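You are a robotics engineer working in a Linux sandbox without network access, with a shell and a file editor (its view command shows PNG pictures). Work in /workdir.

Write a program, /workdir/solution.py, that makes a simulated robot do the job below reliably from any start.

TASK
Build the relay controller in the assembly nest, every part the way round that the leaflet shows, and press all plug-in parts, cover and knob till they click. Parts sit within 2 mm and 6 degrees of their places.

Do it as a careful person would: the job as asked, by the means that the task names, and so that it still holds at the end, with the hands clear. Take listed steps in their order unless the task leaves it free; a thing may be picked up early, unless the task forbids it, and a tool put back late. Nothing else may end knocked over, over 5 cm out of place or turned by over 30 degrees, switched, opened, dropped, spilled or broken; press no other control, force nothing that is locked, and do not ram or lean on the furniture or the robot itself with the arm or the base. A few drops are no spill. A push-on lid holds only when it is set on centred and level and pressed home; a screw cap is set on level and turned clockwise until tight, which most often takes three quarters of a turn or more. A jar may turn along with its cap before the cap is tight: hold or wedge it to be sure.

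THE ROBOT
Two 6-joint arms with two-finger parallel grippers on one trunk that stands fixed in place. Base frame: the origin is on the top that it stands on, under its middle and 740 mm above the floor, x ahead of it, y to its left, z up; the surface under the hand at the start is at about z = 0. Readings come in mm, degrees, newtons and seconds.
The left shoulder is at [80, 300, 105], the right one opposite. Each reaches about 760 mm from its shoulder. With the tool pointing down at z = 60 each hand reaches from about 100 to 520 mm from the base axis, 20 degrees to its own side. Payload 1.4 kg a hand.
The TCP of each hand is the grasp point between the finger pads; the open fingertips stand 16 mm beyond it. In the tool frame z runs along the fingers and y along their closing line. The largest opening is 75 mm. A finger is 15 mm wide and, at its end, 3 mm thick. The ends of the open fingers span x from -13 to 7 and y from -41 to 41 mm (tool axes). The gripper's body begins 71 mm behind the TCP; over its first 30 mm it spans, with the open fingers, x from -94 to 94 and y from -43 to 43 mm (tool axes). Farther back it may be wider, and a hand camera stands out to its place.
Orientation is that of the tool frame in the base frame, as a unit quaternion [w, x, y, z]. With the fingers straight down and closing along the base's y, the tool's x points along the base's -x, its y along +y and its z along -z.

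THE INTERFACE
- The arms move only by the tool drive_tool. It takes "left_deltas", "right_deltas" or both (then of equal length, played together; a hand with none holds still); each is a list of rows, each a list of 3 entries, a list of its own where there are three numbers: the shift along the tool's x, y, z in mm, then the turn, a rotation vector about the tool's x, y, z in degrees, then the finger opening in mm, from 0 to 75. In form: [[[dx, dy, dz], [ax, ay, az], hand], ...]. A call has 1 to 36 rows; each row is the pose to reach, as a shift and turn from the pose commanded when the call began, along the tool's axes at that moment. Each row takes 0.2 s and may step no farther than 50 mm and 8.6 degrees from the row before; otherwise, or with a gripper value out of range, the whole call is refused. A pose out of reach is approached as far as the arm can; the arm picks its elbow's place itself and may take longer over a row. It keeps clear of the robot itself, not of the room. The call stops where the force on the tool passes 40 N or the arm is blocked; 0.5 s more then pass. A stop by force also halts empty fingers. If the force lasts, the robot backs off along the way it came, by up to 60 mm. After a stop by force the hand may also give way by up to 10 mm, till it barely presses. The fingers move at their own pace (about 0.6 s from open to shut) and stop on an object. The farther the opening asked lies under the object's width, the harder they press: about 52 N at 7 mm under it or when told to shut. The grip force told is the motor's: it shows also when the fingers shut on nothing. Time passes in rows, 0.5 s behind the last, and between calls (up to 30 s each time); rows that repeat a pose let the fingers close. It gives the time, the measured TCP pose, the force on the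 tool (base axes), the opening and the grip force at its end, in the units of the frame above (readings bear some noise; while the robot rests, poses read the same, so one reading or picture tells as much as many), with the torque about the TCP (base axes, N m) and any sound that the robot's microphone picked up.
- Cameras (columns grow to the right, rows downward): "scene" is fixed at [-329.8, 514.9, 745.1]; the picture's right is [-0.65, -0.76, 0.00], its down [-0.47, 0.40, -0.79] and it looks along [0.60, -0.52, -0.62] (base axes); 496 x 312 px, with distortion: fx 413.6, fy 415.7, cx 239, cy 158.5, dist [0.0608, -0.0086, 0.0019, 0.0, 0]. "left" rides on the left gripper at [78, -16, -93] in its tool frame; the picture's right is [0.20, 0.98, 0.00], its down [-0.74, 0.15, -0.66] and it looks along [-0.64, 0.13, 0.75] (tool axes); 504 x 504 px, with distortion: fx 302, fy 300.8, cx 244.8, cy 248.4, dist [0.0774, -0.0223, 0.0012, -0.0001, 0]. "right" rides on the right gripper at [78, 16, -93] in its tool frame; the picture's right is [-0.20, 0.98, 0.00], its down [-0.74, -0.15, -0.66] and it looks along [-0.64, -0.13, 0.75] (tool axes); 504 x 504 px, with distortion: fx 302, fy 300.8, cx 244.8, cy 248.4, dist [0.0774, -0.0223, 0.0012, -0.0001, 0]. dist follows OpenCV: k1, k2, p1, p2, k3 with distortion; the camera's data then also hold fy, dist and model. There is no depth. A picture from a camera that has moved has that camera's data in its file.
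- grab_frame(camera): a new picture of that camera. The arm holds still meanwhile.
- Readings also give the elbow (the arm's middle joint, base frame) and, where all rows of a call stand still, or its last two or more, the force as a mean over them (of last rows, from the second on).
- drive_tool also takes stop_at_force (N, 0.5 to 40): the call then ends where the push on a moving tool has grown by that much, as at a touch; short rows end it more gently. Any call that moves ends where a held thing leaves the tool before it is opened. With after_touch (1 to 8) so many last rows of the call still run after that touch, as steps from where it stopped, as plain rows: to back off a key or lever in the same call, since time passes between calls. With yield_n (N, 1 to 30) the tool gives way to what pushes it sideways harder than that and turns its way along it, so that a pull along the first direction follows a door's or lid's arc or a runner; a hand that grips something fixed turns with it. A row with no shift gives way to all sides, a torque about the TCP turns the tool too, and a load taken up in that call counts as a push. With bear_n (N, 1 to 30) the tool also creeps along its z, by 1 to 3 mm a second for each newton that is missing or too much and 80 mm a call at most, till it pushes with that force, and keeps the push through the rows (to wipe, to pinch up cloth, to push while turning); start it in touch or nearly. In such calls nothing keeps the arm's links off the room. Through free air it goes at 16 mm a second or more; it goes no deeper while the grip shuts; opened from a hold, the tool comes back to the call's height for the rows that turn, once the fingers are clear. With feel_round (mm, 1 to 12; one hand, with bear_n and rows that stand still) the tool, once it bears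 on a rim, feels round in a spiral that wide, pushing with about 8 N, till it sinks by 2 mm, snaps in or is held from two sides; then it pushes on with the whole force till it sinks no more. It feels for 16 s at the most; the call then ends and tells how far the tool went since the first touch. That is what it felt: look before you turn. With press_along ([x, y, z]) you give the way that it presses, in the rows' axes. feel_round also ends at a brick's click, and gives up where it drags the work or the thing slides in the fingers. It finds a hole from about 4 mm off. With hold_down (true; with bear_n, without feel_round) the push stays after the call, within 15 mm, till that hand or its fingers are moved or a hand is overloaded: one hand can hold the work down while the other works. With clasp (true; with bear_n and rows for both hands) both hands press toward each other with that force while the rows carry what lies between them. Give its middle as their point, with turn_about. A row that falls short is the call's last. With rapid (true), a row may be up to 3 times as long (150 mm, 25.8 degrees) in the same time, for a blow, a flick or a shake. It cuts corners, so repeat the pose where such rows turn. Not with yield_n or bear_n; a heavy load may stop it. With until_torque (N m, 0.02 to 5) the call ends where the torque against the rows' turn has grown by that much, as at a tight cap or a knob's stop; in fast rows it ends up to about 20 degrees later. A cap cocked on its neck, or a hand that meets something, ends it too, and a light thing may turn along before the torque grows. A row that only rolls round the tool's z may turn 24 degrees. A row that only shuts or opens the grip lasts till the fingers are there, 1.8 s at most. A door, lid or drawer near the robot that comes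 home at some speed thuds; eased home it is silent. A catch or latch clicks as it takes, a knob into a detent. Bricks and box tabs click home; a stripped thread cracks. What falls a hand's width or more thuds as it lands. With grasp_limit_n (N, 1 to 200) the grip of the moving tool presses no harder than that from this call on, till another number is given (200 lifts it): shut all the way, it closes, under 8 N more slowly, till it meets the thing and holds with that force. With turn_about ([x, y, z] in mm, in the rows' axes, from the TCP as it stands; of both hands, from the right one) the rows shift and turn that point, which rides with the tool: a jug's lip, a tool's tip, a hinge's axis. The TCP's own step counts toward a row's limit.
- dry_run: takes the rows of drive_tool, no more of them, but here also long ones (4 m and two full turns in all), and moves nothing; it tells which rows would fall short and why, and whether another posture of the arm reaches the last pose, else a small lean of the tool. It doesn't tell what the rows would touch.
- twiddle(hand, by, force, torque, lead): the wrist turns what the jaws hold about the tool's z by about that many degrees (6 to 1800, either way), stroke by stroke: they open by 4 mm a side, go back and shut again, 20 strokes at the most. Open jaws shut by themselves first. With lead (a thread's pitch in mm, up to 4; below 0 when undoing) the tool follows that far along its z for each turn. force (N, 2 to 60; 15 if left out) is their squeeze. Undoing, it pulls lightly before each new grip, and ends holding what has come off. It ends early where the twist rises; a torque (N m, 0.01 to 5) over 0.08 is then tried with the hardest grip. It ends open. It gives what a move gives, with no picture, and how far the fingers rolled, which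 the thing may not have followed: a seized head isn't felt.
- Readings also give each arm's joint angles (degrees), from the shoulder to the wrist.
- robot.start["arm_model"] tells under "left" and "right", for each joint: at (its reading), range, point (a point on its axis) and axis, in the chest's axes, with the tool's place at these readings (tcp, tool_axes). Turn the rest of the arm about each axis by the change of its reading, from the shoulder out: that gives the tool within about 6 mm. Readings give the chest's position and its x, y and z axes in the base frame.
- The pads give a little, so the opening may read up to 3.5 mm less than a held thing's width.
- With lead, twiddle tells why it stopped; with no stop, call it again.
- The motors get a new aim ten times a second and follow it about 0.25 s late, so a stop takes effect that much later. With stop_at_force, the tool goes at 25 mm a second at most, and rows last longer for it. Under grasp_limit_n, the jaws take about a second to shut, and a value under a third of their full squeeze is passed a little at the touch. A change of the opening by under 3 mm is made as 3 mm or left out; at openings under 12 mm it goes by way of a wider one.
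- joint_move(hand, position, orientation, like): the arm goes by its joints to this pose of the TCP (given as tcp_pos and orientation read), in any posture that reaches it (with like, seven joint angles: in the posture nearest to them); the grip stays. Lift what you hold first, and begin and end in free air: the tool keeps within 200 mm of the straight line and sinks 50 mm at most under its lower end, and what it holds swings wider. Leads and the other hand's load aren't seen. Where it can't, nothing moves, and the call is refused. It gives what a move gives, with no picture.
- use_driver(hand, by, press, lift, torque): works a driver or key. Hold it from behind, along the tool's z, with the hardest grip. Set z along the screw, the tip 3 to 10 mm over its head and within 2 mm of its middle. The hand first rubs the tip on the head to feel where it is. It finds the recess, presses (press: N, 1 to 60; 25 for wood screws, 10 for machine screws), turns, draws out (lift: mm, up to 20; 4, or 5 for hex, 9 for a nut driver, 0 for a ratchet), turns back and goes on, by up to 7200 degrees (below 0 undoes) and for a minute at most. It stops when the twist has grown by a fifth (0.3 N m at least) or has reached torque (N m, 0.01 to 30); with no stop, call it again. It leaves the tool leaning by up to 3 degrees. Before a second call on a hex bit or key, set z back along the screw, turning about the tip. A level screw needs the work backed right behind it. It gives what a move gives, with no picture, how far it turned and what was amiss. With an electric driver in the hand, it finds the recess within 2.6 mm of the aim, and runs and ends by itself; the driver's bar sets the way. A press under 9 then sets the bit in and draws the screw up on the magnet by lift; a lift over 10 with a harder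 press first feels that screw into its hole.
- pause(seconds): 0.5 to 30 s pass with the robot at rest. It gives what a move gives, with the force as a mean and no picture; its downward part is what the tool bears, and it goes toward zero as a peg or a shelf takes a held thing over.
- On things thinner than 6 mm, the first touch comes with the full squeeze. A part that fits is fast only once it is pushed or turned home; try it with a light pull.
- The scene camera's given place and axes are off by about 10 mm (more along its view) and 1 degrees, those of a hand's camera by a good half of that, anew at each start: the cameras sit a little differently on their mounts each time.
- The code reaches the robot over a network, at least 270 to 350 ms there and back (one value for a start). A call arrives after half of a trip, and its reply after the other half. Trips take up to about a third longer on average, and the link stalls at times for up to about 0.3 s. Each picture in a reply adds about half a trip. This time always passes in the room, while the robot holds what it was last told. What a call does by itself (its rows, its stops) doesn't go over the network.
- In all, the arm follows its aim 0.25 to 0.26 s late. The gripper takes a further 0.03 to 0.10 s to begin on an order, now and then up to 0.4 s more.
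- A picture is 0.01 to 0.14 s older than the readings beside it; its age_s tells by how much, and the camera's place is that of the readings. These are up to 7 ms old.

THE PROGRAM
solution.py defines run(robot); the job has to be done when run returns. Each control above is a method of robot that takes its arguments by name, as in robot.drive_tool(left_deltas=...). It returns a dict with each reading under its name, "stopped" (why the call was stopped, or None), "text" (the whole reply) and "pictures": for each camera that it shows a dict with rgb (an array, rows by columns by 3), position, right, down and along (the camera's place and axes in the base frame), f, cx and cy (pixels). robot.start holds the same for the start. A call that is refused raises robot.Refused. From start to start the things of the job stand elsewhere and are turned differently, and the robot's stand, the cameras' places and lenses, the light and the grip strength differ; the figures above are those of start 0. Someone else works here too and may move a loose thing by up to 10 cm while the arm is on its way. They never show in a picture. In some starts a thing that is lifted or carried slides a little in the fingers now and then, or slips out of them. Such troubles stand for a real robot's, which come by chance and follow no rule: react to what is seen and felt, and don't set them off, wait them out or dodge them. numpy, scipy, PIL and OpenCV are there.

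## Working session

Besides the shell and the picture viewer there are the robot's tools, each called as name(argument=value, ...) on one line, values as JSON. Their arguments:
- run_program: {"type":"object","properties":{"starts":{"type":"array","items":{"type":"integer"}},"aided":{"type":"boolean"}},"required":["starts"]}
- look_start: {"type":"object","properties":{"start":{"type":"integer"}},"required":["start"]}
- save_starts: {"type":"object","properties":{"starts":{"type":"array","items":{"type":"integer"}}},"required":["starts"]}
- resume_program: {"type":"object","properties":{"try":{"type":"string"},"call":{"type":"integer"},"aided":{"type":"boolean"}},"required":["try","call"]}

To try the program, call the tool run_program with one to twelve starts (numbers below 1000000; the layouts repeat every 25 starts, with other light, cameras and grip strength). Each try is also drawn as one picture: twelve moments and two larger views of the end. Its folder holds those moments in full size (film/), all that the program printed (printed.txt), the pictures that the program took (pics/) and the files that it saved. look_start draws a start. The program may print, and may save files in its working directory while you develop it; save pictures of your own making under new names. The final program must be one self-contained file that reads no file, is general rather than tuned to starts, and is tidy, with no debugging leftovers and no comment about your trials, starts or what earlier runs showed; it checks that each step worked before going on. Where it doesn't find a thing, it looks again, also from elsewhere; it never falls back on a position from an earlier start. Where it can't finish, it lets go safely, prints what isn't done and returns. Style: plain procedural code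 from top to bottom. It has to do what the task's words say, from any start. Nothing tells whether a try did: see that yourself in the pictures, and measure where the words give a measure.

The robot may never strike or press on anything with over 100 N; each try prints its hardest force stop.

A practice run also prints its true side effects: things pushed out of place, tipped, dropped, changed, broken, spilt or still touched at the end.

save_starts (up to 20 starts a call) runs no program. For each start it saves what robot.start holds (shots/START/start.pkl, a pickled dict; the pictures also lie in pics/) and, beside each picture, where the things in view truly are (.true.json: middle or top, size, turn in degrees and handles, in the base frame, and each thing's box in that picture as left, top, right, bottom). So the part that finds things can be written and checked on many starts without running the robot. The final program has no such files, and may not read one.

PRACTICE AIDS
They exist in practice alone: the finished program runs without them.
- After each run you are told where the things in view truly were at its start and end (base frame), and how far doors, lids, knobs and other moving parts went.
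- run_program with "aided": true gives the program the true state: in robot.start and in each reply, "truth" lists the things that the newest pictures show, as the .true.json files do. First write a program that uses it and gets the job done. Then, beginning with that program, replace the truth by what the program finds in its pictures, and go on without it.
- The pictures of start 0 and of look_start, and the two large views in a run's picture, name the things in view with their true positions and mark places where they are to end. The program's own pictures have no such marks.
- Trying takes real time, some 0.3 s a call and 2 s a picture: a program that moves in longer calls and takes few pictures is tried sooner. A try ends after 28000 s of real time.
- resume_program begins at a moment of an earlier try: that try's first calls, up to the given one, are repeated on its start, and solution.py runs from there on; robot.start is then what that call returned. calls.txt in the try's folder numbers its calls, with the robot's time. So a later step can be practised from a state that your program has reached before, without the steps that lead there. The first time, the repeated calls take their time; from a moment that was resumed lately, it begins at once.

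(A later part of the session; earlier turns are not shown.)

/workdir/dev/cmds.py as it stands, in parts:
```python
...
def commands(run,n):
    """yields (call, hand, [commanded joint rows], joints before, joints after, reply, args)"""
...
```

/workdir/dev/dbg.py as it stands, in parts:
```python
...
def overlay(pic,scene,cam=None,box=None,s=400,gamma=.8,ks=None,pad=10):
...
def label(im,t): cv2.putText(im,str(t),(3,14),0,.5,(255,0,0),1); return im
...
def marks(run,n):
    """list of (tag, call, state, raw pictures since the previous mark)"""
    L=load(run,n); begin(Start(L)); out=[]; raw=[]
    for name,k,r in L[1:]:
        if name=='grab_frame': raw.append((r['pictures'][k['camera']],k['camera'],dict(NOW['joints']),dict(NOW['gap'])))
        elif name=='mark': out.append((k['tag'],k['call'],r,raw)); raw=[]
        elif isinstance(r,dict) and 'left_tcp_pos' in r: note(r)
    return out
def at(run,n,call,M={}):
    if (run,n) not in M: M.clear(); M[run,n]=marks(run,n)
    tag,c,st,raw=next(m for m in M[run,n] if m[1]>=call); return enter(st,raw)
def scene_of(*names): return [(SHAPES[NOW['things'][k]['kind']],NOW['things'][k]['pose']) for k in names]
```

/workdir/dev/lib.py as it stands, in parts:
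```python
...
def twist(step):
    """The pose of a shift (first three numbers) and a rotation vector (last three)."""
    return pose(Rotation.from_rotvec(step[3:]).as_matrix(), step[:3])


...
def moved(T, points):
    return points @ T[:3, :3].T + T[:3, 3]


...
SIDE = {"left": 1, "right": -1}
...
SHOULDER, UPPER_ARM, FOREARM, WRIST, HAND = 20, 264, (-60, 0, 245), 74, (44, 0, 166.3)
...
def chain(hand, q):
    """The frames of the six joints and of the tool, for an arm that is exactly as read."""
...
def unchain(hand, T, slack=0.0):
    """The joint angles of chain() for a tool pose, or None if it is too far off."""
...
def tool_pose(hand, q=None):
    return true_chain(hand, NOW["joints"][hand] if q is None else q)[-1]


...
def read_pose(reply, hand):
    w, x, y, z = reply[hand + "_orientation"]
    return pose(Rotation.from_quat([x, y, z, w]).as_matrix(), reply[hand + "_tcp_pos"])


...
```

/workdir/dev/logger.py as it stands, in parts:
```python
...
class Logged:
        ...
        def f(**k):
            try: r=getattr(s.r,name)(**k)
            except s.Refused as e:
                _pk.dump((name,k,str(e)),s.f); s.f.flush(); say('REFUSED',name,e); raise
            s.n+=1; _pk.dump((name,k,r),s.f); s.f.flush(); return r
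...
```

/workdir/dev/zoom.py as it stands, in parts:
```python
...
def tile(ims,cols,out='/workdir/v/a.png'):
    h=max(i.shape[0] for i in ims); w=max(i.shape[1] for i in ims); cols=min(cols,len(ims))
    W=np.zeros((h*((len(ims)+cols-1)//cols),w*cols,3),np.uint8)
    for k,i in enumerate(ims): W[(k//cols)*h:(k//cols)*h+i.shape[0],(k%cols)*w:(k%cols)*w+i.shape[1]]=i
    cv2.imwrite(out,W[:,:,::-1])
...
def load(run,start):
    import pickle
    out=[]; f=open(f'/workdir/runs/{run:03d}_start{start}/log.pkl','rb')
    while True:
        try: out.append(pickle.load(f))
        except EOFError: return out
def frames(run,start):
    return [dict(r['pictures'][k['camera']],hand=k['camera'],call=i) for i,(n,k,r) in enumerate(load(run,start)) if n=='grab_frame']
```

```bash
cd /workdir; cut -c1-170 runs/017_start11/dbg.txt | sed 's/  */ /g' | sed -n '1,12p;20,130p' | cut -c1-120
```

```text
 20 25 ## survey real 51 cpu 11
 24 41 base 1 right q 0.67 lead 88 [156.8 33.8 4.8] [-0.05 -0. 1. ]
 24 41 carry base right cost 2 direct
 24 41 ## plan base real 62 cpu 12
 27 52 hover q 0.33 [-1. -1.2 2.7 0.4 0.4 0. ]
 27 52 TROUBLE the base isn't where it was
 27 52 ## trouble base real 70 cpu 12
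 31 57 base 1 right q 0.82 lead 275 [140.2 104.8 1.9] [ 0.01 -0.07 1. ]
 31 57 carry base right cost 7 direct
 31 57 ## plan base real 77 cpu 13
 33 60 hover q 0.86 [ 2.7 6.4 5. 0.6 0. -0.1]
 34 62 settled 0 [ 1.22 -0.75 -0.95]
 42 72 anchor q 0.89 [ 0.55 -0.61 -0.87]
 45 76 settled 2 [ 0.08 -0.53 -0.34]
 45 76 ## lined base real 99 cpu 14
 48 79 held q 0.79 [-0. -0. 0.2 0.1 0.3 0. ]
 48 79 anchor q 0.88 [ 0.19 0.06 -0.73]
 48 79 misfit [ 1.6 0.5 1.1 0.2 -0.3 -0.2]
 50 82 ## built base real 105 cpu 14
 52 84 board 1 left q 0.80 lead 1133 [278.9 227.8 -0.4] [-0. 0.02 1. ]
 52 84 carry board left cost 10 direct
 52 84 ## plan board real 109 cpu 15
 55 96 hover q 0.83 [ 0. 0.6 2.6 -0.3 0.3 0.2]
 57 100 settled 1 [-0.32 -0.12 0.7 ]
 59 102 closed [ 0.2 0.3 0.7 -0.1 0. -0.1] 27.7 27.4
 61 103 held q 0.86 [ 1.4 0. -0.1 0.1 -0.1 -0.2]
 61 103 ## held board real 124 cpu 15
 63 108 held q 0.80 [ 0.1 -0.1 -0.4 -0.7 0.2 0. ]
 63 108 anchor q 0.88 [ 1.89 -0.46 -0.4 ]
 64 109 settled 0 [-0.14 -0.09 5.04]
 65 109 held q 0.79 [-0. -0.1 0.1 0. 0. 0.1]
 65 109 anchor q 0.88 [ 3.31 0.62 -0.31]
 71 116 settled 5 [ 0.23 -0.88 -0.11]
 71 116 ## lined board real 140 cpu 15
 74 135 held q 0.71 [ 0.3 0.1 -0.1 0.9 4.7 -0.2]
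 74 135 anchor q 0.88 [ 2.82 -0.08 -0.39]
 74 135 misfit [-0.9 2.1 1.3 0.5 0.1 0.4]
 76 139 ## built board real 171 cpu 16
 79 147 yellow relay 1 right q 0.83 lead 27 [ 403.2 -371.2 3.6] [ 1. -0.01 -0.01]
 81 152 yellow relay 2 right q 0.82 lead 192 [ 404.1 -370. 5. ] [ 1. 0. -0.02]
 81 152 carry yellow relay right cost 13 handover
 81 152 ## plan yellow relay real 184 cpu 18
 83 157 hover q 0.84 [-0.5 1.3 1.4 0.8 -0.1 0.6]
 84 159 settled 0 [ 0.92 -0.64 -1.04]
 86 161 closed [ 1.1 0.3 -1.1 -0.5 -0.2 -0. ] 28.1 29.0
 88 163 held q 0.80 [-0.3 -0.6 -0.3 -0.3 -0.5 0.7]
 90 167 held q 0.81 [ 0.3 0.1 -0.3 0.1 -0.2 0. ]
 92 172 hover q 0.86 [-3.9 2.6 4.9 -0. -0.1 -0.1]
 93 174 settled 0 [-0.78 -1.36 1.31]
 95 177 closed [1.8 0.8 0. 0. 0.2 0. ] 28.1 29.0
 98 179 held q 0.80 [-2.9 0.4 2.7 0.1 2.6 -0.1]
 98 179 ## held yellow relay real 217 cpu 19
 101 186 held q 0.83 [ 1.6 -0.1 -1.8 0.3 -0.3 -0.4]
 101 186 anchor q 0.70 [2.76 2.33 1.6 ]
 102 188 settled 0 [ 0.45 -1.16 0. ]
 103 188 held q 0.82 [ 0.1 0. -0. -0.1 -0.3 -0.2]
 103 188 anchor q 0.71 [3.67 1.2 0.12]
 104 190 settled 0 [ 0.34 0.36 -0.55]
 104 190 ## lined yellow relay real 232 cpu 19
 105 204 heard snap
 105 204 stopped: stopped in row 3 (left hand): it sank and bears again, or is held from two sides; the commanded pose i
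 107 205 held q 0.81 [ 0.4 -0. -0.5 0.1 -0. -0. ]
 107 205 anchor q 0.63 [0.89 3.45 2.86]
 107 205 misfit [ 3.2 1. -2.2 -0.4 -2.6 -0.4]
 109 208 ## built yellow relay real 262 cpu 19
 111 212 teal relay 1 right q 0.73 lead 55 [ 419.2 -498.1 10.3] [ 1. 0.04 -0.03]
 113 217 teal relay 2 right q 0.70 lead 72 [ 419.3 -499.3 6.7] [ 1. 0. -0.02]
 113 217 carry teal relay right cost 14 handover
 113 217 ## plan teal relay real 273 cpu 20
 115 223 hover q 0.72 [ 0.1 -4.2 2.5 1.1 -0.7 -0.3]
 122 232 settled 6 [-2.31 1.11 -1.56]
 124 234 closed [-0.7 2. -1.6 -1.8 -0.3 0.2] 28.1 29.0
 126 235 held q 0.78 [-3.9 -1. -0. 0.4 -0.4 0.1]
 129 244 held q 0.77 [ 0. -0.1 0. 0.1 -0.3 0.4]
 131 249 hover q 0.72 [-4.8 5.2 4.9 -0.3 0.6 0.1]
 133 251 hover q 0.74 [-2.5 1.8 -0.7 -0.3 0.1 -0.3]
 134 253 settled 0 [-0.62 -0.71 2.88]
 136 260 closed [ 2.9 -0.4 0.8 0.1 -0. 0.2] 35.1 29.0
 138 263 TROUBLE the fingers missed the teal relay
 138 263 ## trouble teal relay real 319 cpu 21
 140 265 move teal relay right None [315.26 123.26 6.25]
 143 272 held q 0.80 [-0.2 -0. 0.1 0.3 -0.1 0.1]
 148 280 teal relay 1 right q 0.70 lead 10 [322.9 128.8 3.6] [ 1. 0.01 -0.03]
 150 285 teal relay 2 right q 0.73 lead 115 [321.6 128.6 3.6] [ 1. 0.01 -0.03]
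 150 285 carry teal relay left cost 20 handover
 150 285 ## plan teal relay real 342 cpu 23
 153 294 hover q 0.71 [-2.2 -0.3 0.6 0.2 -0.7 0.7]
 154 296 settled 0 [-1.27 0.37 -0.11]
 156 298 closed [-1.2 0.6 -0.1 0. 0. -0.1] 28.1 29.0
 158 300 held q 0.78 [-2.1 -0.2 0.9 0.1 -0.4 -0.1]
 160 306 held q 0.83 [-0. 0.2 -0. -0.3 -0.2 -0.3]
 162 310 hover q 0.81 [ 6. -6.9 -0.6 -0. 0.3 0.2]
 164 311 hover q 0.81 [ 0.1 -4. -1. 0.1 -0.1 -0.2]
 167 315 settled 2 [-0.32 -0.96 -0.73]
 169 322 closed [ 0.5 0.8 0.6 -0.3 -0. -0.1] 37.1 29.0
 171 325 TROUBLE the fingers missed the teal relay
 171 325 ## trouble teal relay real 381 cpu 24
 173 327 move teal relay left None [318.23 137.93 6.25]
 176 340 held q 0.78 [-0.1 0. 0.1 -0. -0.1 -0. ]
 181 346 teal relay 1 left q 0.70 lead 85 [316.3 137.8 8.2] [ 1. -0.08 -0.02]
 183 350 teal relay 2 left q 0.74 lead 183 [316.3 136.3 5.1] [ 1. 0.01 -0.02]
 183 350 carry teal relay left cost 30 handover
 183 350 ## plan teal relay real 406 cpu 25
 185 354 hover q 0.63 [ 1.3 2.9 1.7 0.5 0.5 -0.8]
 186 356 settled 0 [ 0.12 0.38 -0.31]
 188 359 closed [-0.2 0.1 -0.4 -0.1 -0.2 0.2] 28.1 29.0
 190 360 held q 0.74 [ 1. -0.5 1.4 1.1 -0.4 0.8]
 193 370 held q 0.81 [ 0.5 0.5 -0.7 -0. -0.3 -1.1]
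 195 374 hover q 0.81 [ 3.9 -0.3 4.5 0.2 0.8 1.3]
 198 379 settled 2 [ 0.04 -0.41 -0.45]
 200 386 closed [ 0. 0.6 0.2 0.1 0. -0. ] 30.4 29.0
 203 388 held q 0.74 [ 1.2 -1.3 -1.5 -0. 0.3 0.4]
 203 388 ## held teal relay real 451 cpu 26
 206 402 held q 0.73 [ 1.9 1.6 -1. 1. -0.1 -0.7]
 206 402 anchor q 0.41 [-0.45 0.22 -0.5 ]
 210 406 settled 3 [-1.28 -0.32 0.85]
 211 406 held q 0.81 [-0.8 -0.3 1.4 0.7 0.3 0.1]
 211 406 anchor q 0.48 [-0.71 0.88 -0.29]
 217 413 settled 5 [-0.19 -0.33 0.5 ]
 217 413 ## lined teal relay real 494 cpu 27
 220 432 held q 0.80 [ 0.7 0.3 -1.5 0.1 0.2 -0.1]
 220 432 anchor q 0.44 [-0.61 -0.37 4.03]
 220 432 misfit [ 1.3 0.3 3.3 2.1 -1.2 -1.6]
```

```bash
cd /workdir/dev; cat zoom.py; cat > /tmp/a.py <<'P'
from dbg import *
P=at(17,11,76); ims=[overlay(P[-1],scene_of('nest','base','board'),box=(0,0,504,504),s=640)]
P=at(17,11,104); ims+=[overlay(P[-1],scene_of('board'),box=(60,100,440,480),s=640)]
P=at(17,11,109); ims+=[overlay(P[-1],scene_of('board'),box=(60,100,440,480),s=640)]
P=at(17,11,217); ims+=[overlay(P[-1],scene_of('board'),box=(60,100,440,480),s=640)]
tile(ims,2)
P
PYTHONPATH=. python /tmp/a.py
```

```text
import sys,cv2,numpy as np
def zoom(img,box,s=5,gamma=1.0,grid=10):
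    x0,y0,x1,y1=box
    M=np.array([[1/s,0,x0-0.5+0.5/s],[0,1/s,y0-0.5+0.5/s]])
    im=cv2.warpAffine(img,M,(int((x1-x0)*s),int((y1-y0)*s)),flags=cv2.INTER_CUBIC|cv2.WARP_INVERSE_MAP)
    im=(255*(im/255.0)**gamma).astype(np.uint8)
    if grid:
        for x in range(-(-x0//grid)*grid,x1,grid):
            X=int((x-x0+0.5)*s); cv2.line(im,(X,0),(X,6),(255,0,255),1)
            if x%(2*grid)==0: cv2.putText(im,str(x),(X-12,18),0,0.4,(255,0,255),1)
        for y in range(-(-y0//grid)*grid,y1,grid):
            Y=int((y-y0+0.5)*s); cv2.line(im,(0,Y),(6,Y),(255,0,255),1)
            if y%(2*grid)==0: cv2.putText(im,str(y),(8,Y+4),0,0.4,(255,0,255),1)
    return im
def tile(ims,cols,out='/workdir/v/a.png'):
    h=max(i.shape[0] for i in ims); w=max(i.shape[1] for i in ims); cols=min(cols,len(ims))
    W=np.zeros((h*((len(ims)+cols-1)//cols),w*cols,3),np.uint8)
    for k,i in enumerate(ims): W[(k//cols)*h:(k//cols)*h+i.shape[0],(k%cols)*w:(k%cols)*w+i.shape[1]]=i
    cv2.imwrite(out,W[:,:,::-1])
def log(run):
    import pickle,glob
    return pickle.load(open(glob.glob(f'/workdir/runs/{run:03d}_*/log.pkl')[0],'rb'))
def pics(run):
    out={}
    for i,(n,k,r) in enumerate(log(run)):
        if 'left_tcp_pos' in r: last=r
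        if n=='grab_frame': out[i]=dict(r['pictures'][k['camera']],hand=k['camera'],reply=last,truth=r.get('truth'))
    return out
def load(run,start):
    import pickle
    out=[]; f=open(f'/workdir/runs/{run:03d}_start{start}/log.pkl','rb')
    while True:
        try: out.append(pickle.load(f))
        except EOFError: return out
def frames(run,start):
    return [dict(r['pictures'][k['camera']],hand=k['camera'],call=i) for i,(n,k,r) in enumerate(load(run,start)) if n=='grab_frame']Traceback (most recent call last):
  File "/tmp/a.py", line 1, in <module>
    from dbg import *
  File "/workdir/dev/dbg.py", line 1, in <module>
    from lib import *
  File "/workdir/dev/lib.py", line 8, in <module>
    import cv2
ModuleNotFoundError: No module named 'cv2'
```

View /workdir/v/a.png

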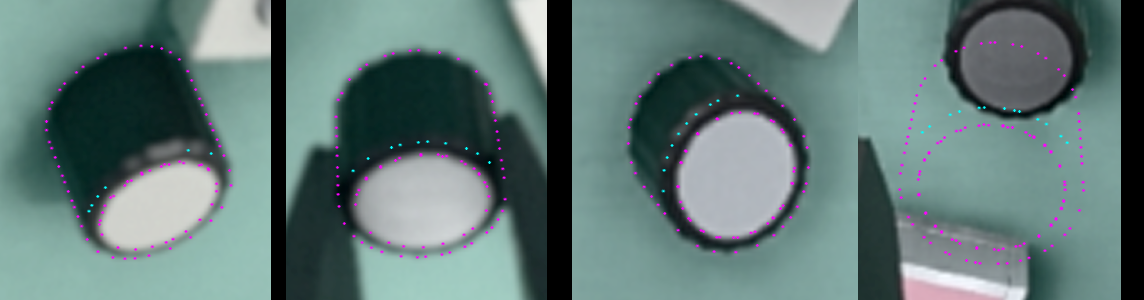

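```bash
cd /workdir/dev; python - < /tmp/a.py
```

```text
(no output)
```

View /workdir/v/a.png

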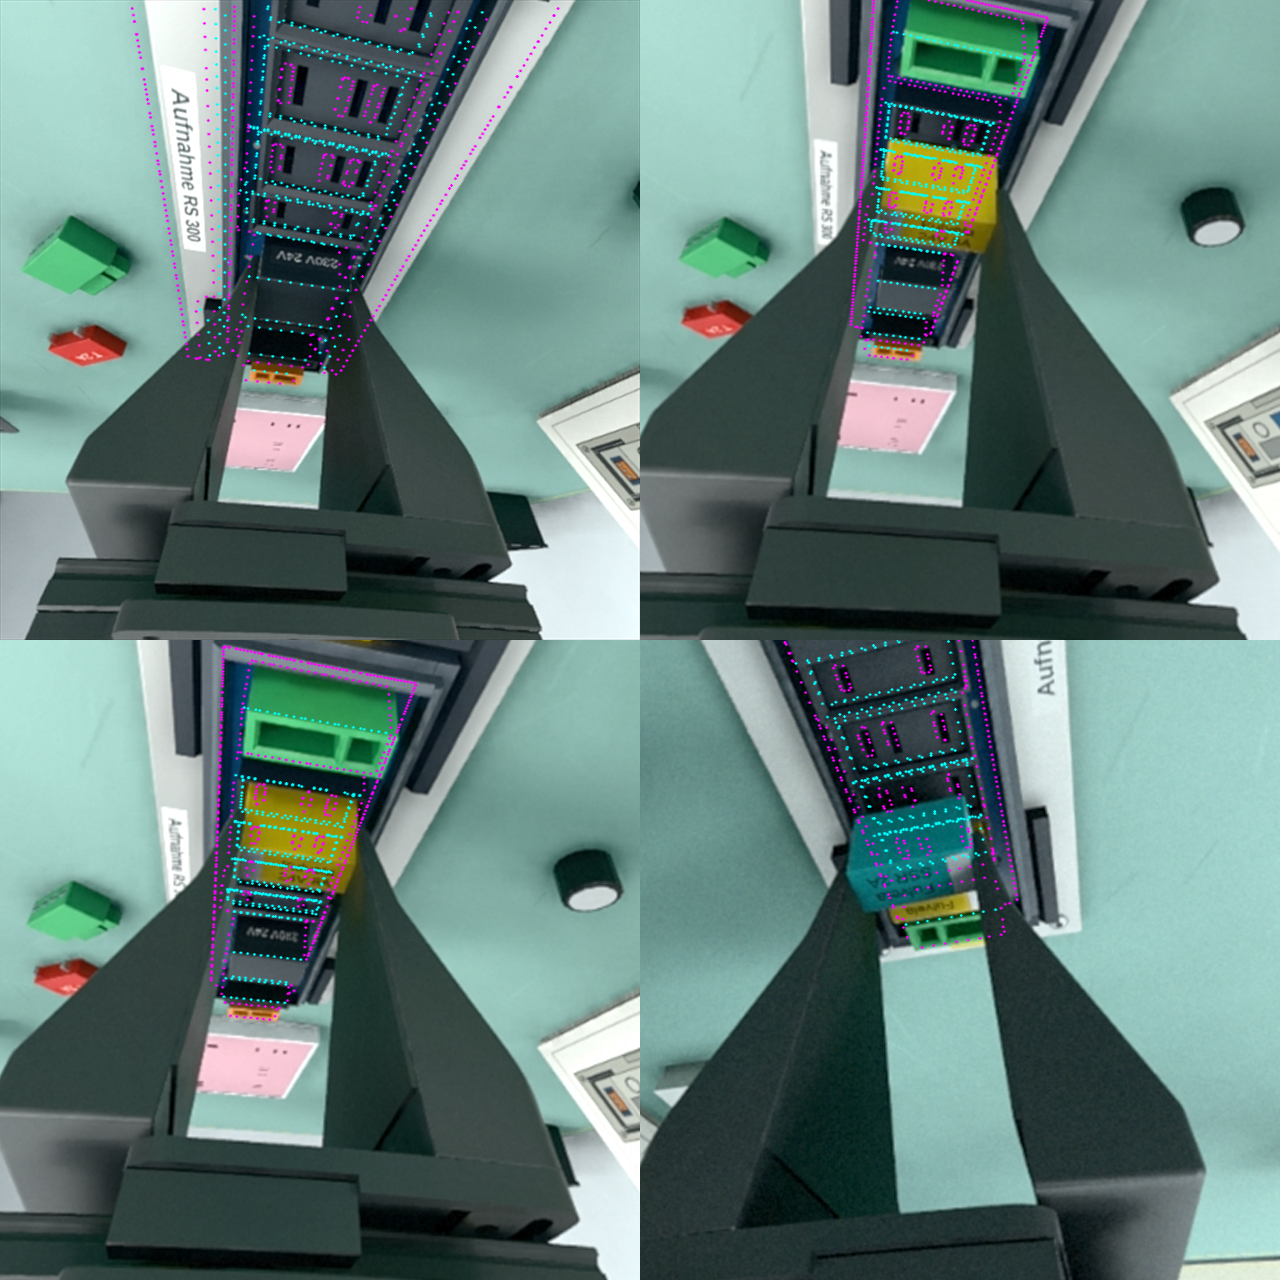

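```bash
cd /workdir/dev; cat > /tmp/b.py <<'P'
from dbg import *
def trace(run,n,a,b):
    L=[x for x in load(run,n) if x[0] not in('mark','start')]
    at(run,n,a)
    for i in range(a,b+1):
        name,k,r=L[i-1]
        if name=='grab_frame': print(i,'pic',k); continue
        for h in SIDE:
            if h+'_deltas' in k or k.get('hand')==h:
                q=unchain(h,read_pose(r,h),1); T=tool_pose(h,q)
                print(i,name,h,len(k.get(h+'_deltas',[])),T[:3,3],'tip',moved(T,np.array([0,0,16.])),'F',r[h+'_contact_force'],'gap',r[h+'_finger_gap'],r['stopped'],[x for x in r if not x.startswith(('left','right','chest')) and x not in('t','text','stopped','pictures')])
    return L
if __name__=='__main__':
    L=trace(17,1,173,184)
    L=trace(17,1,201,204); print(L[202][2]['text'])
P
cp /tmp/b.py trace.py; python trace.py; cat > /tmp/a.py <<'P'
from dbg import *
F=frames(17,1); L=[x for x in load(17,1) if x[0] not in('mark','start')]
ims=[label(L[i-1][2]['pictures'][L[i-1][1]['camera']]['rgb'].copy(),i) for i in (175,188,202) ]
tile(ims,3)
P
python - < /tmp/a.py
```

```text
173 drive_tool left 13 [199.83 374.9  195.25] tip [204.41 376.97 180.06] F [1.8, 0.1, 0.5] gap 0.0 None []
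174 drive_tool right 14 [423.03  11.88  51.73] tip [425.86  14.86  36.26] F [-6.7, -7.0, -2.1] gap 40.9 None []
175 pic {'camera': 'right'}
176 drive_tool right 5 [429.17  17.69  30.12] tip [432.11  20.79  14.7 ] F [-1.9, -2.0, 3.8] gap 40.9 None []
177 drive_tool right 2 [430.36  18.41  29.82] tip [433.32  21.52  14.4 ] F [-4.1, -2.9, 4.1] gap 40.9 None []
178 drive_tool right 2 [431.68  18.03  29.62] tip [434.65  21.14  14.21] F [-4.0, -3.0, 4.4] gap 40.9 None []
179 drive_tool right 3 [434.61  17.57  29.57] tip [437.66  20.72  14.18] F [-2.6, -1.4, 4.0] gap 40.9 None []
180 drive_tool right 3 [438.55  14.91  17.81] tip [441.62  17.87   2.39] F [3.7, 2.6, 5.6] gap 40.9 None []
181 drive_tool right 1 [437.73  15.37  17.66] tip [440.79  18.43   2.25] F [1.1, 0.1, 2.4] gap 40.9 None []
182 drive_tool right 1 [437.4   15.66  17.36] tip [440.53  18.72   1.97] F [2.3, 0.0, 4.4] gap 40.9 None []
183 drive_tool right 1 [435.96  17.32  17.59] tip [439.04  20.49   2.21] F [-1.9, -3.6, 1.0] gap 12.2 None []
184 drive_tool right 1 [435.96  17.32  17.69] tip [439.04  20.49   2.31] F [-1.6, -1.1, 1.2] gap 12.2 None []
201 drive_tool left 10 [234.49   1.79 226.44] tip [233.01 -11.93 218.34] F [2.9, -0.5, 0.6] gap 12.2 None []
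202 pic {'camera': 'left'}
203 drive_tool right 32 [ 205.88 -340.21  429.72] tip [ 221.21 -341.43  425.32] F [-0.6, 0.3, -0.3] gap 39.1 None []
204 joint_move right 0 [ 206.01 -338.67  430.05] tip [ 221.36 -339.77  425.66] F [-0.1, -0.2, 0.3] gap 39.1 None []
t: 428.8
left_tcp_pos: [234.7, -7.1, 234.8]
left_orientation: [-0.175, -0.197, 0.837, -0.479]
left_contact_force: [1.0, -0.4, -0.5]
left_ft_torque: [0.03, 0.03, -0.01]
left_finger_gap: 12.2
left_grip_force: 42.0
left_joint angles: [34.0, -9.1, 0.0, 116.4, 32.8, 38.7, 80.2]
left_elbow: [41.9, 312.2, 365.9]
right_tcp_pos: [208.6, -347.2, 423.1]
right_orientation: [0.531, -0.254, 0.768, -0.254]
right_contact_force: [-0.6, 0.3, -0.3]
right_ft_torque: [0.0, 0.03, 0.05]
right_finger_gap: 39.1
right_grip_force: 0.1
right_joint angles: [21.3, -43.3, 0.0, 79.7, 73.8, 117.0, -34.4]
right_elbow: [-90.2, -358.2, 296.9]
right hand out of reach, approached as far as the arm can: row 11 (row 11: the arm can't take that pose from this posture; short by 6.0 mm and 2.0 degrees)
right joints allow a turn about the tool's z of: [0.0, 0.0]
chest position: [0.0, -0.1, 105.0]
chest axes: [[1.0, 0.0, 0.0], [0.0, 1.0, 0.0], [0.0, 0.0, 1.0]]
```

View /workdir/v/a.png

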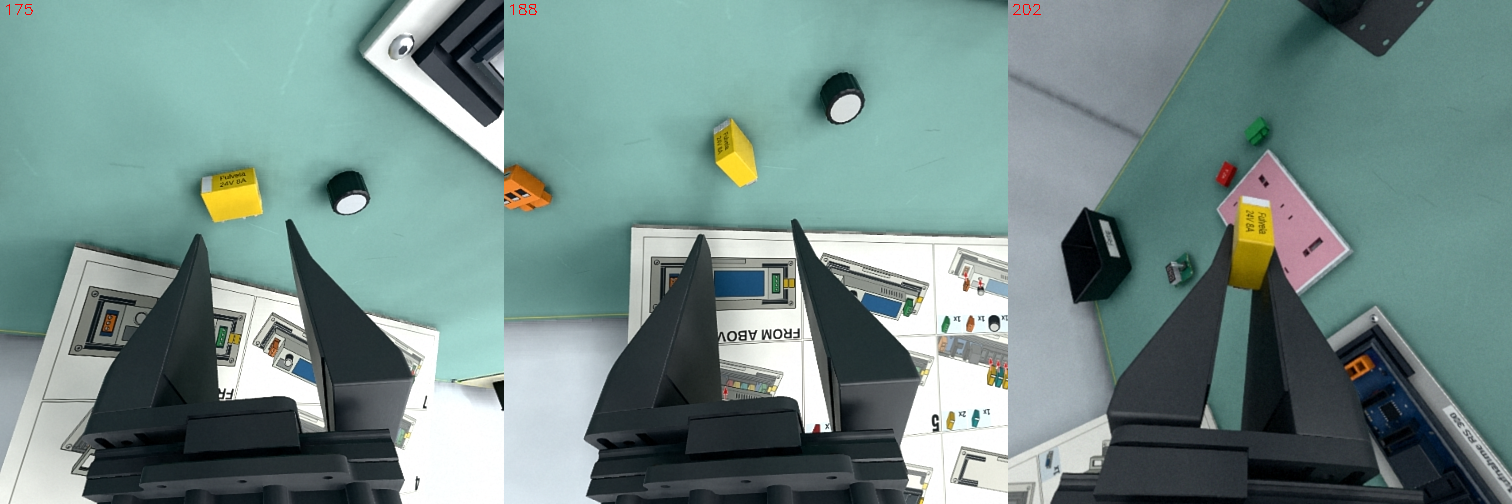

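```bash
cd /workdir/dev; cat cmds.py; cat > /tmp/a.py <<'P'
from dbg import *
L=[x for x in load(17,1) if x[0] not in('mark','start')]
st=marks(17,1)
at(17,1,192)
k=L[202][1]
cmd=unchain('right',read_pose(L[201][2],'right'),1)
T0=chain('right',cmd)[-1]
for i,(d,r,o) in enumerate(k['right_deltas']):
    T=T0@twist(np.r_[d,np.radians(r)]); q=unchain('right',T,1); print(i+1,np.degrees(q).round(0),(T[:3,3]-T[:3,:3]@HAND).round(0))
P
python - < /tmp/a.py
```

```text
from dbg import *
def commands(run,n):
    """yields (call, hand, [commanded joint rows], joints before, joints after, reply, args)"""
    L=load(run,n); begin(Start(L)); cmd={h:chain(h,NOW['joints'][h])[-1] for h in SIDE}; c=0
    for name,k,r in L[1:]:
        if name=='mark' or not isinstance(r,dict): continue
        c+=1; before=dict(NOW['joints'])
        if name=='joint_move':
            note(r); w,x,y,z=k['orientation']; cmd[k['hand']]=pose(Rotation.from_quat([x,y,z,w]).as_matrix(),k['position'])
        if name=='drive_tool':
            note(r)
            for h in SIDE:
                if h+'_deltas' in k:
                    Ts=[cmd[h]@twist(np.r_[d[0],np.radians(d[1])]) for d in k[h+'_deltas']]; cmd[h]=Ts[-1]
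                    yield c,h,np.array([unchain(h,T,1) for T in Ts]),before[h],NOW['joints'][h],r,kTraceback (most recent call last):
  File "<stdin>", line 6, in <module>
  File "/workdir/dev/lib.py", line 198, in read_pose
    w, x, y, z = reply[hand + "_orientation"]
                 ~~~~~^^^^^^^^^^^^^^^^^^^^^^^
KeyError: 'right_orientation'
```

```bash
cd /workdir/dev; cat > /tmp/a.py <<'P'
from cmds import *
for c,h,rows,b,a,r,k in commands(17,1):
    if c==203:
        for i,q in enumerate(rows):
            T=chain(h,q)[-1]; print(i+1,np.degrees(q).round(0),(T[:3,3]-T[:3,:3]@HAND).round(0))
        break
print('residual cmd-meas (deg) signed along last motion: median, p10, p90')
for run,n in [(17,1),(17,11),(17,15),(17,20),(16,6),(16,22)]:
    R={h:[[] for _ in range(6)] for h in SIDE}
    for c,h,rows,b,a,r,k in commands(run,n):
        if len(rows)<6 or r['stopped'] or 'reach' in r['text']: continue
        d=rows[-1]-rows[-4]
        for j in range(6):
            if abs(d[j])>np.radians(1.5): R[h][j].append(np.degrees(rows[-1][j]-a[j])*np.sign(d[j]))
    for h in SIDE: print(run,n,h[0],'  '.join('%.2f(%.2f,%.2f)'%(np.median(x),*np.percentile(x,[10,90])) for x in R[h]))
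P
python - < /tmp/a.py
```

```text
1 [-24. -29. 107.  80.  91.  -1.] [ 197. -360.  376.]
2 [-21. -30. 105.  79.  92.  -4.] [ 193. -352.  387.]
3 [-18. -31. 103.  78.  93.  -8.] [ 187. -342.  402.]
4 [-15. -33. 100.  78.  95. -11.] [ 180. -332.  416.]
5 [-12. -34.  97.  77.  97. -15.] [ 170. -323.  430.]
6 [ -8. -36.  95.  76.  98. -19.] [ 157. -314.  444.]
7 [ -5. -37.  92.  75. 100. -23.] [ 143. -307.  458.]
8 [ -1. -39.  89.  74. 102. -27.] [ 126. -301.  471.]
9 [  3. -40.  86.  73. 104. -31.] [ 107. -298.  484.]
10 [  6. -42.  83.  72. 106. -35.] [  85. -297.  496.]
11 [ 11. -44.  80.  71. 108. -40.] [  62. -300.  507.]
12 [-165.  -22.   80. -159.   70.  135.] [  36. -306.  516.]
13 [-161.  -17.   78. -155.   68.  130.] [   8. -318.  524.]
14 [-157.  -12.   76. -151.   66.  125.] [ -15. -333.  529.]
15 [-155.  -10.   75. -149.   65.  123.] [ -27. -341.  530.]
16 [-153.  -12.   75. -150.   65.  122.] [ -16. -339.  531.]
17 [-150.  -15.   76. -151.   66.  120.] [   5. -332.  531.]
18 [-147.  -19.   77. -153.   66.  117.] [  29. -320.  529.]
19 [-143.  -23.   78. -154.   67.  114.] [  51. -307.  526.]
20 [ 40. -41.  77.  67. 113. -68.] [  70. -291.  521.]
21 [ 44. -39.  79.  67. 113. -71.] [  87. -274.  515.]
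22 [ 47. -36.  81.  67. 112. -74.] [ 101. -256.  507.]
23 [ 50. -34.  83.  67. 112. -76.] [ 113. -236.  498.]
24 [ 54. -32.  85.  67. 111. -79.] [ 121. -216.  488.]
25 [ 57. -30.  87.  67. 111. -81.] [ 127. -196.  476.]
26 [ 60. -27.  89.  67. 110. -84.] [ 130. -177.  464.]
27 [ 64. -25.  91.  67. 110. -86.] [ 131. -157.  450.]
28 [ 67. -23.  93.  67. 110. -89.] [ 129. -138.  436.]
29 [ 70. -21.  95.  67. 109. -91.] [ 125. -121.  421.]
30 [ 73. -19.  96.  67. 109. -94.] [ 118. -104.  405.]
31 [ 76. -17.  98.  67. 108. -96.] [112. -92. 392.]
32 [ 77. -16.  99.  67. 108. -97.] [108. -87. 386.]
residual cmd-meas (deg) signed along last motion: median, p10, p90
17 1 l 0.08(-0.15,0.26)  0.32(-0.02,0.58)  0.19(-0.21,0.71)  0.30(-0.01,0.78)  0.27(0.05,0.52)  0.21(-0.14,0.43)
17 1 r 0.29(-0.49,0.70)  0.11(-0.41,0.67)  -0.02(-0.37,0.63)  0.09(-0.53,0.39)  0.26(0.08,0.58)  0.15(-0.33,0.89)
17 11 l 0.21(-0.28,0.69)  0.21(-0.08,0.47)  0.28(-0.11,0.63)  0.37(0.12,0.95)  0.07(-0.15,0.31)  0.21(-0.19,0.77)
17 11 r 0.20(0.04,0.60)  0.12(-0.52,0.52)  0.27(-0.57,1.16)  0.15(-0.36,0.88)  0.24(-0.12,0.51)  0.23(-0.04,0.61)
17 15 l 0.10(-0.42,0.46)  0.09(-0.10,0.53)  0.14(-0.20,0.67)  0.17(-0.07,0.66)  0.17(0.04,0.38)  0.23(-0.50,0.49)
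17 15 r 0.13(-0.28,0.30)  0.22(-0.37,0.98)  0.47(-0.50,1.60)  0.21(-0.15,1.90)  0.29(-0.16,0.74)  0.21(-0.64,0.59)
17 20 l 0.17(-0.17,0.42)  0.25(-0.08,0.62)  0.23(-0.14,0.93)  0.28(-0.10,0.87)  0.25(-0.11,0.46)  0.22(-0.10,0.45)
17 20 r 0.05(-0.15,0.59)  0.28(-0.29,0.62)  -0.08(-0.59,0.33)  0.03(-0.32,0.50)  0.26(0.06,0.52)  0.18(-0.24,0.62)
16 6 l 0.24(-0.05,0.58)  0.19(-0.76,0.36)  0.20(-1.27,0.31)  0.19(0.06,0.29)  0.24(-0.23,0.37)  -0.00(-0.11,0.20)
16 6 r 0.10(-0.05,0.27)  0.21(-0.01,0.50)  0.34(0.01,0.47)  0.44(0.26,0.57)  0.38(0.18,0.47)  0.24(0.13,0.51)
16 22 l 0.26(-0.80,0.42)  0.30(-0.17,0.47)  0.10(-0.81,0.24)  0.30(-7.13,0.42)  0.17(-0.09,0.37)  0.28(-0.17,0.90)
16 22 r -0.02(-0.25,0.43)  0.41(-1.64,0.58)  -0.06(-3.06,0.38)  -0.08(-0.43,4.38)  0.20(0.09,0.46)  0.04(-0.53,0.49)
```

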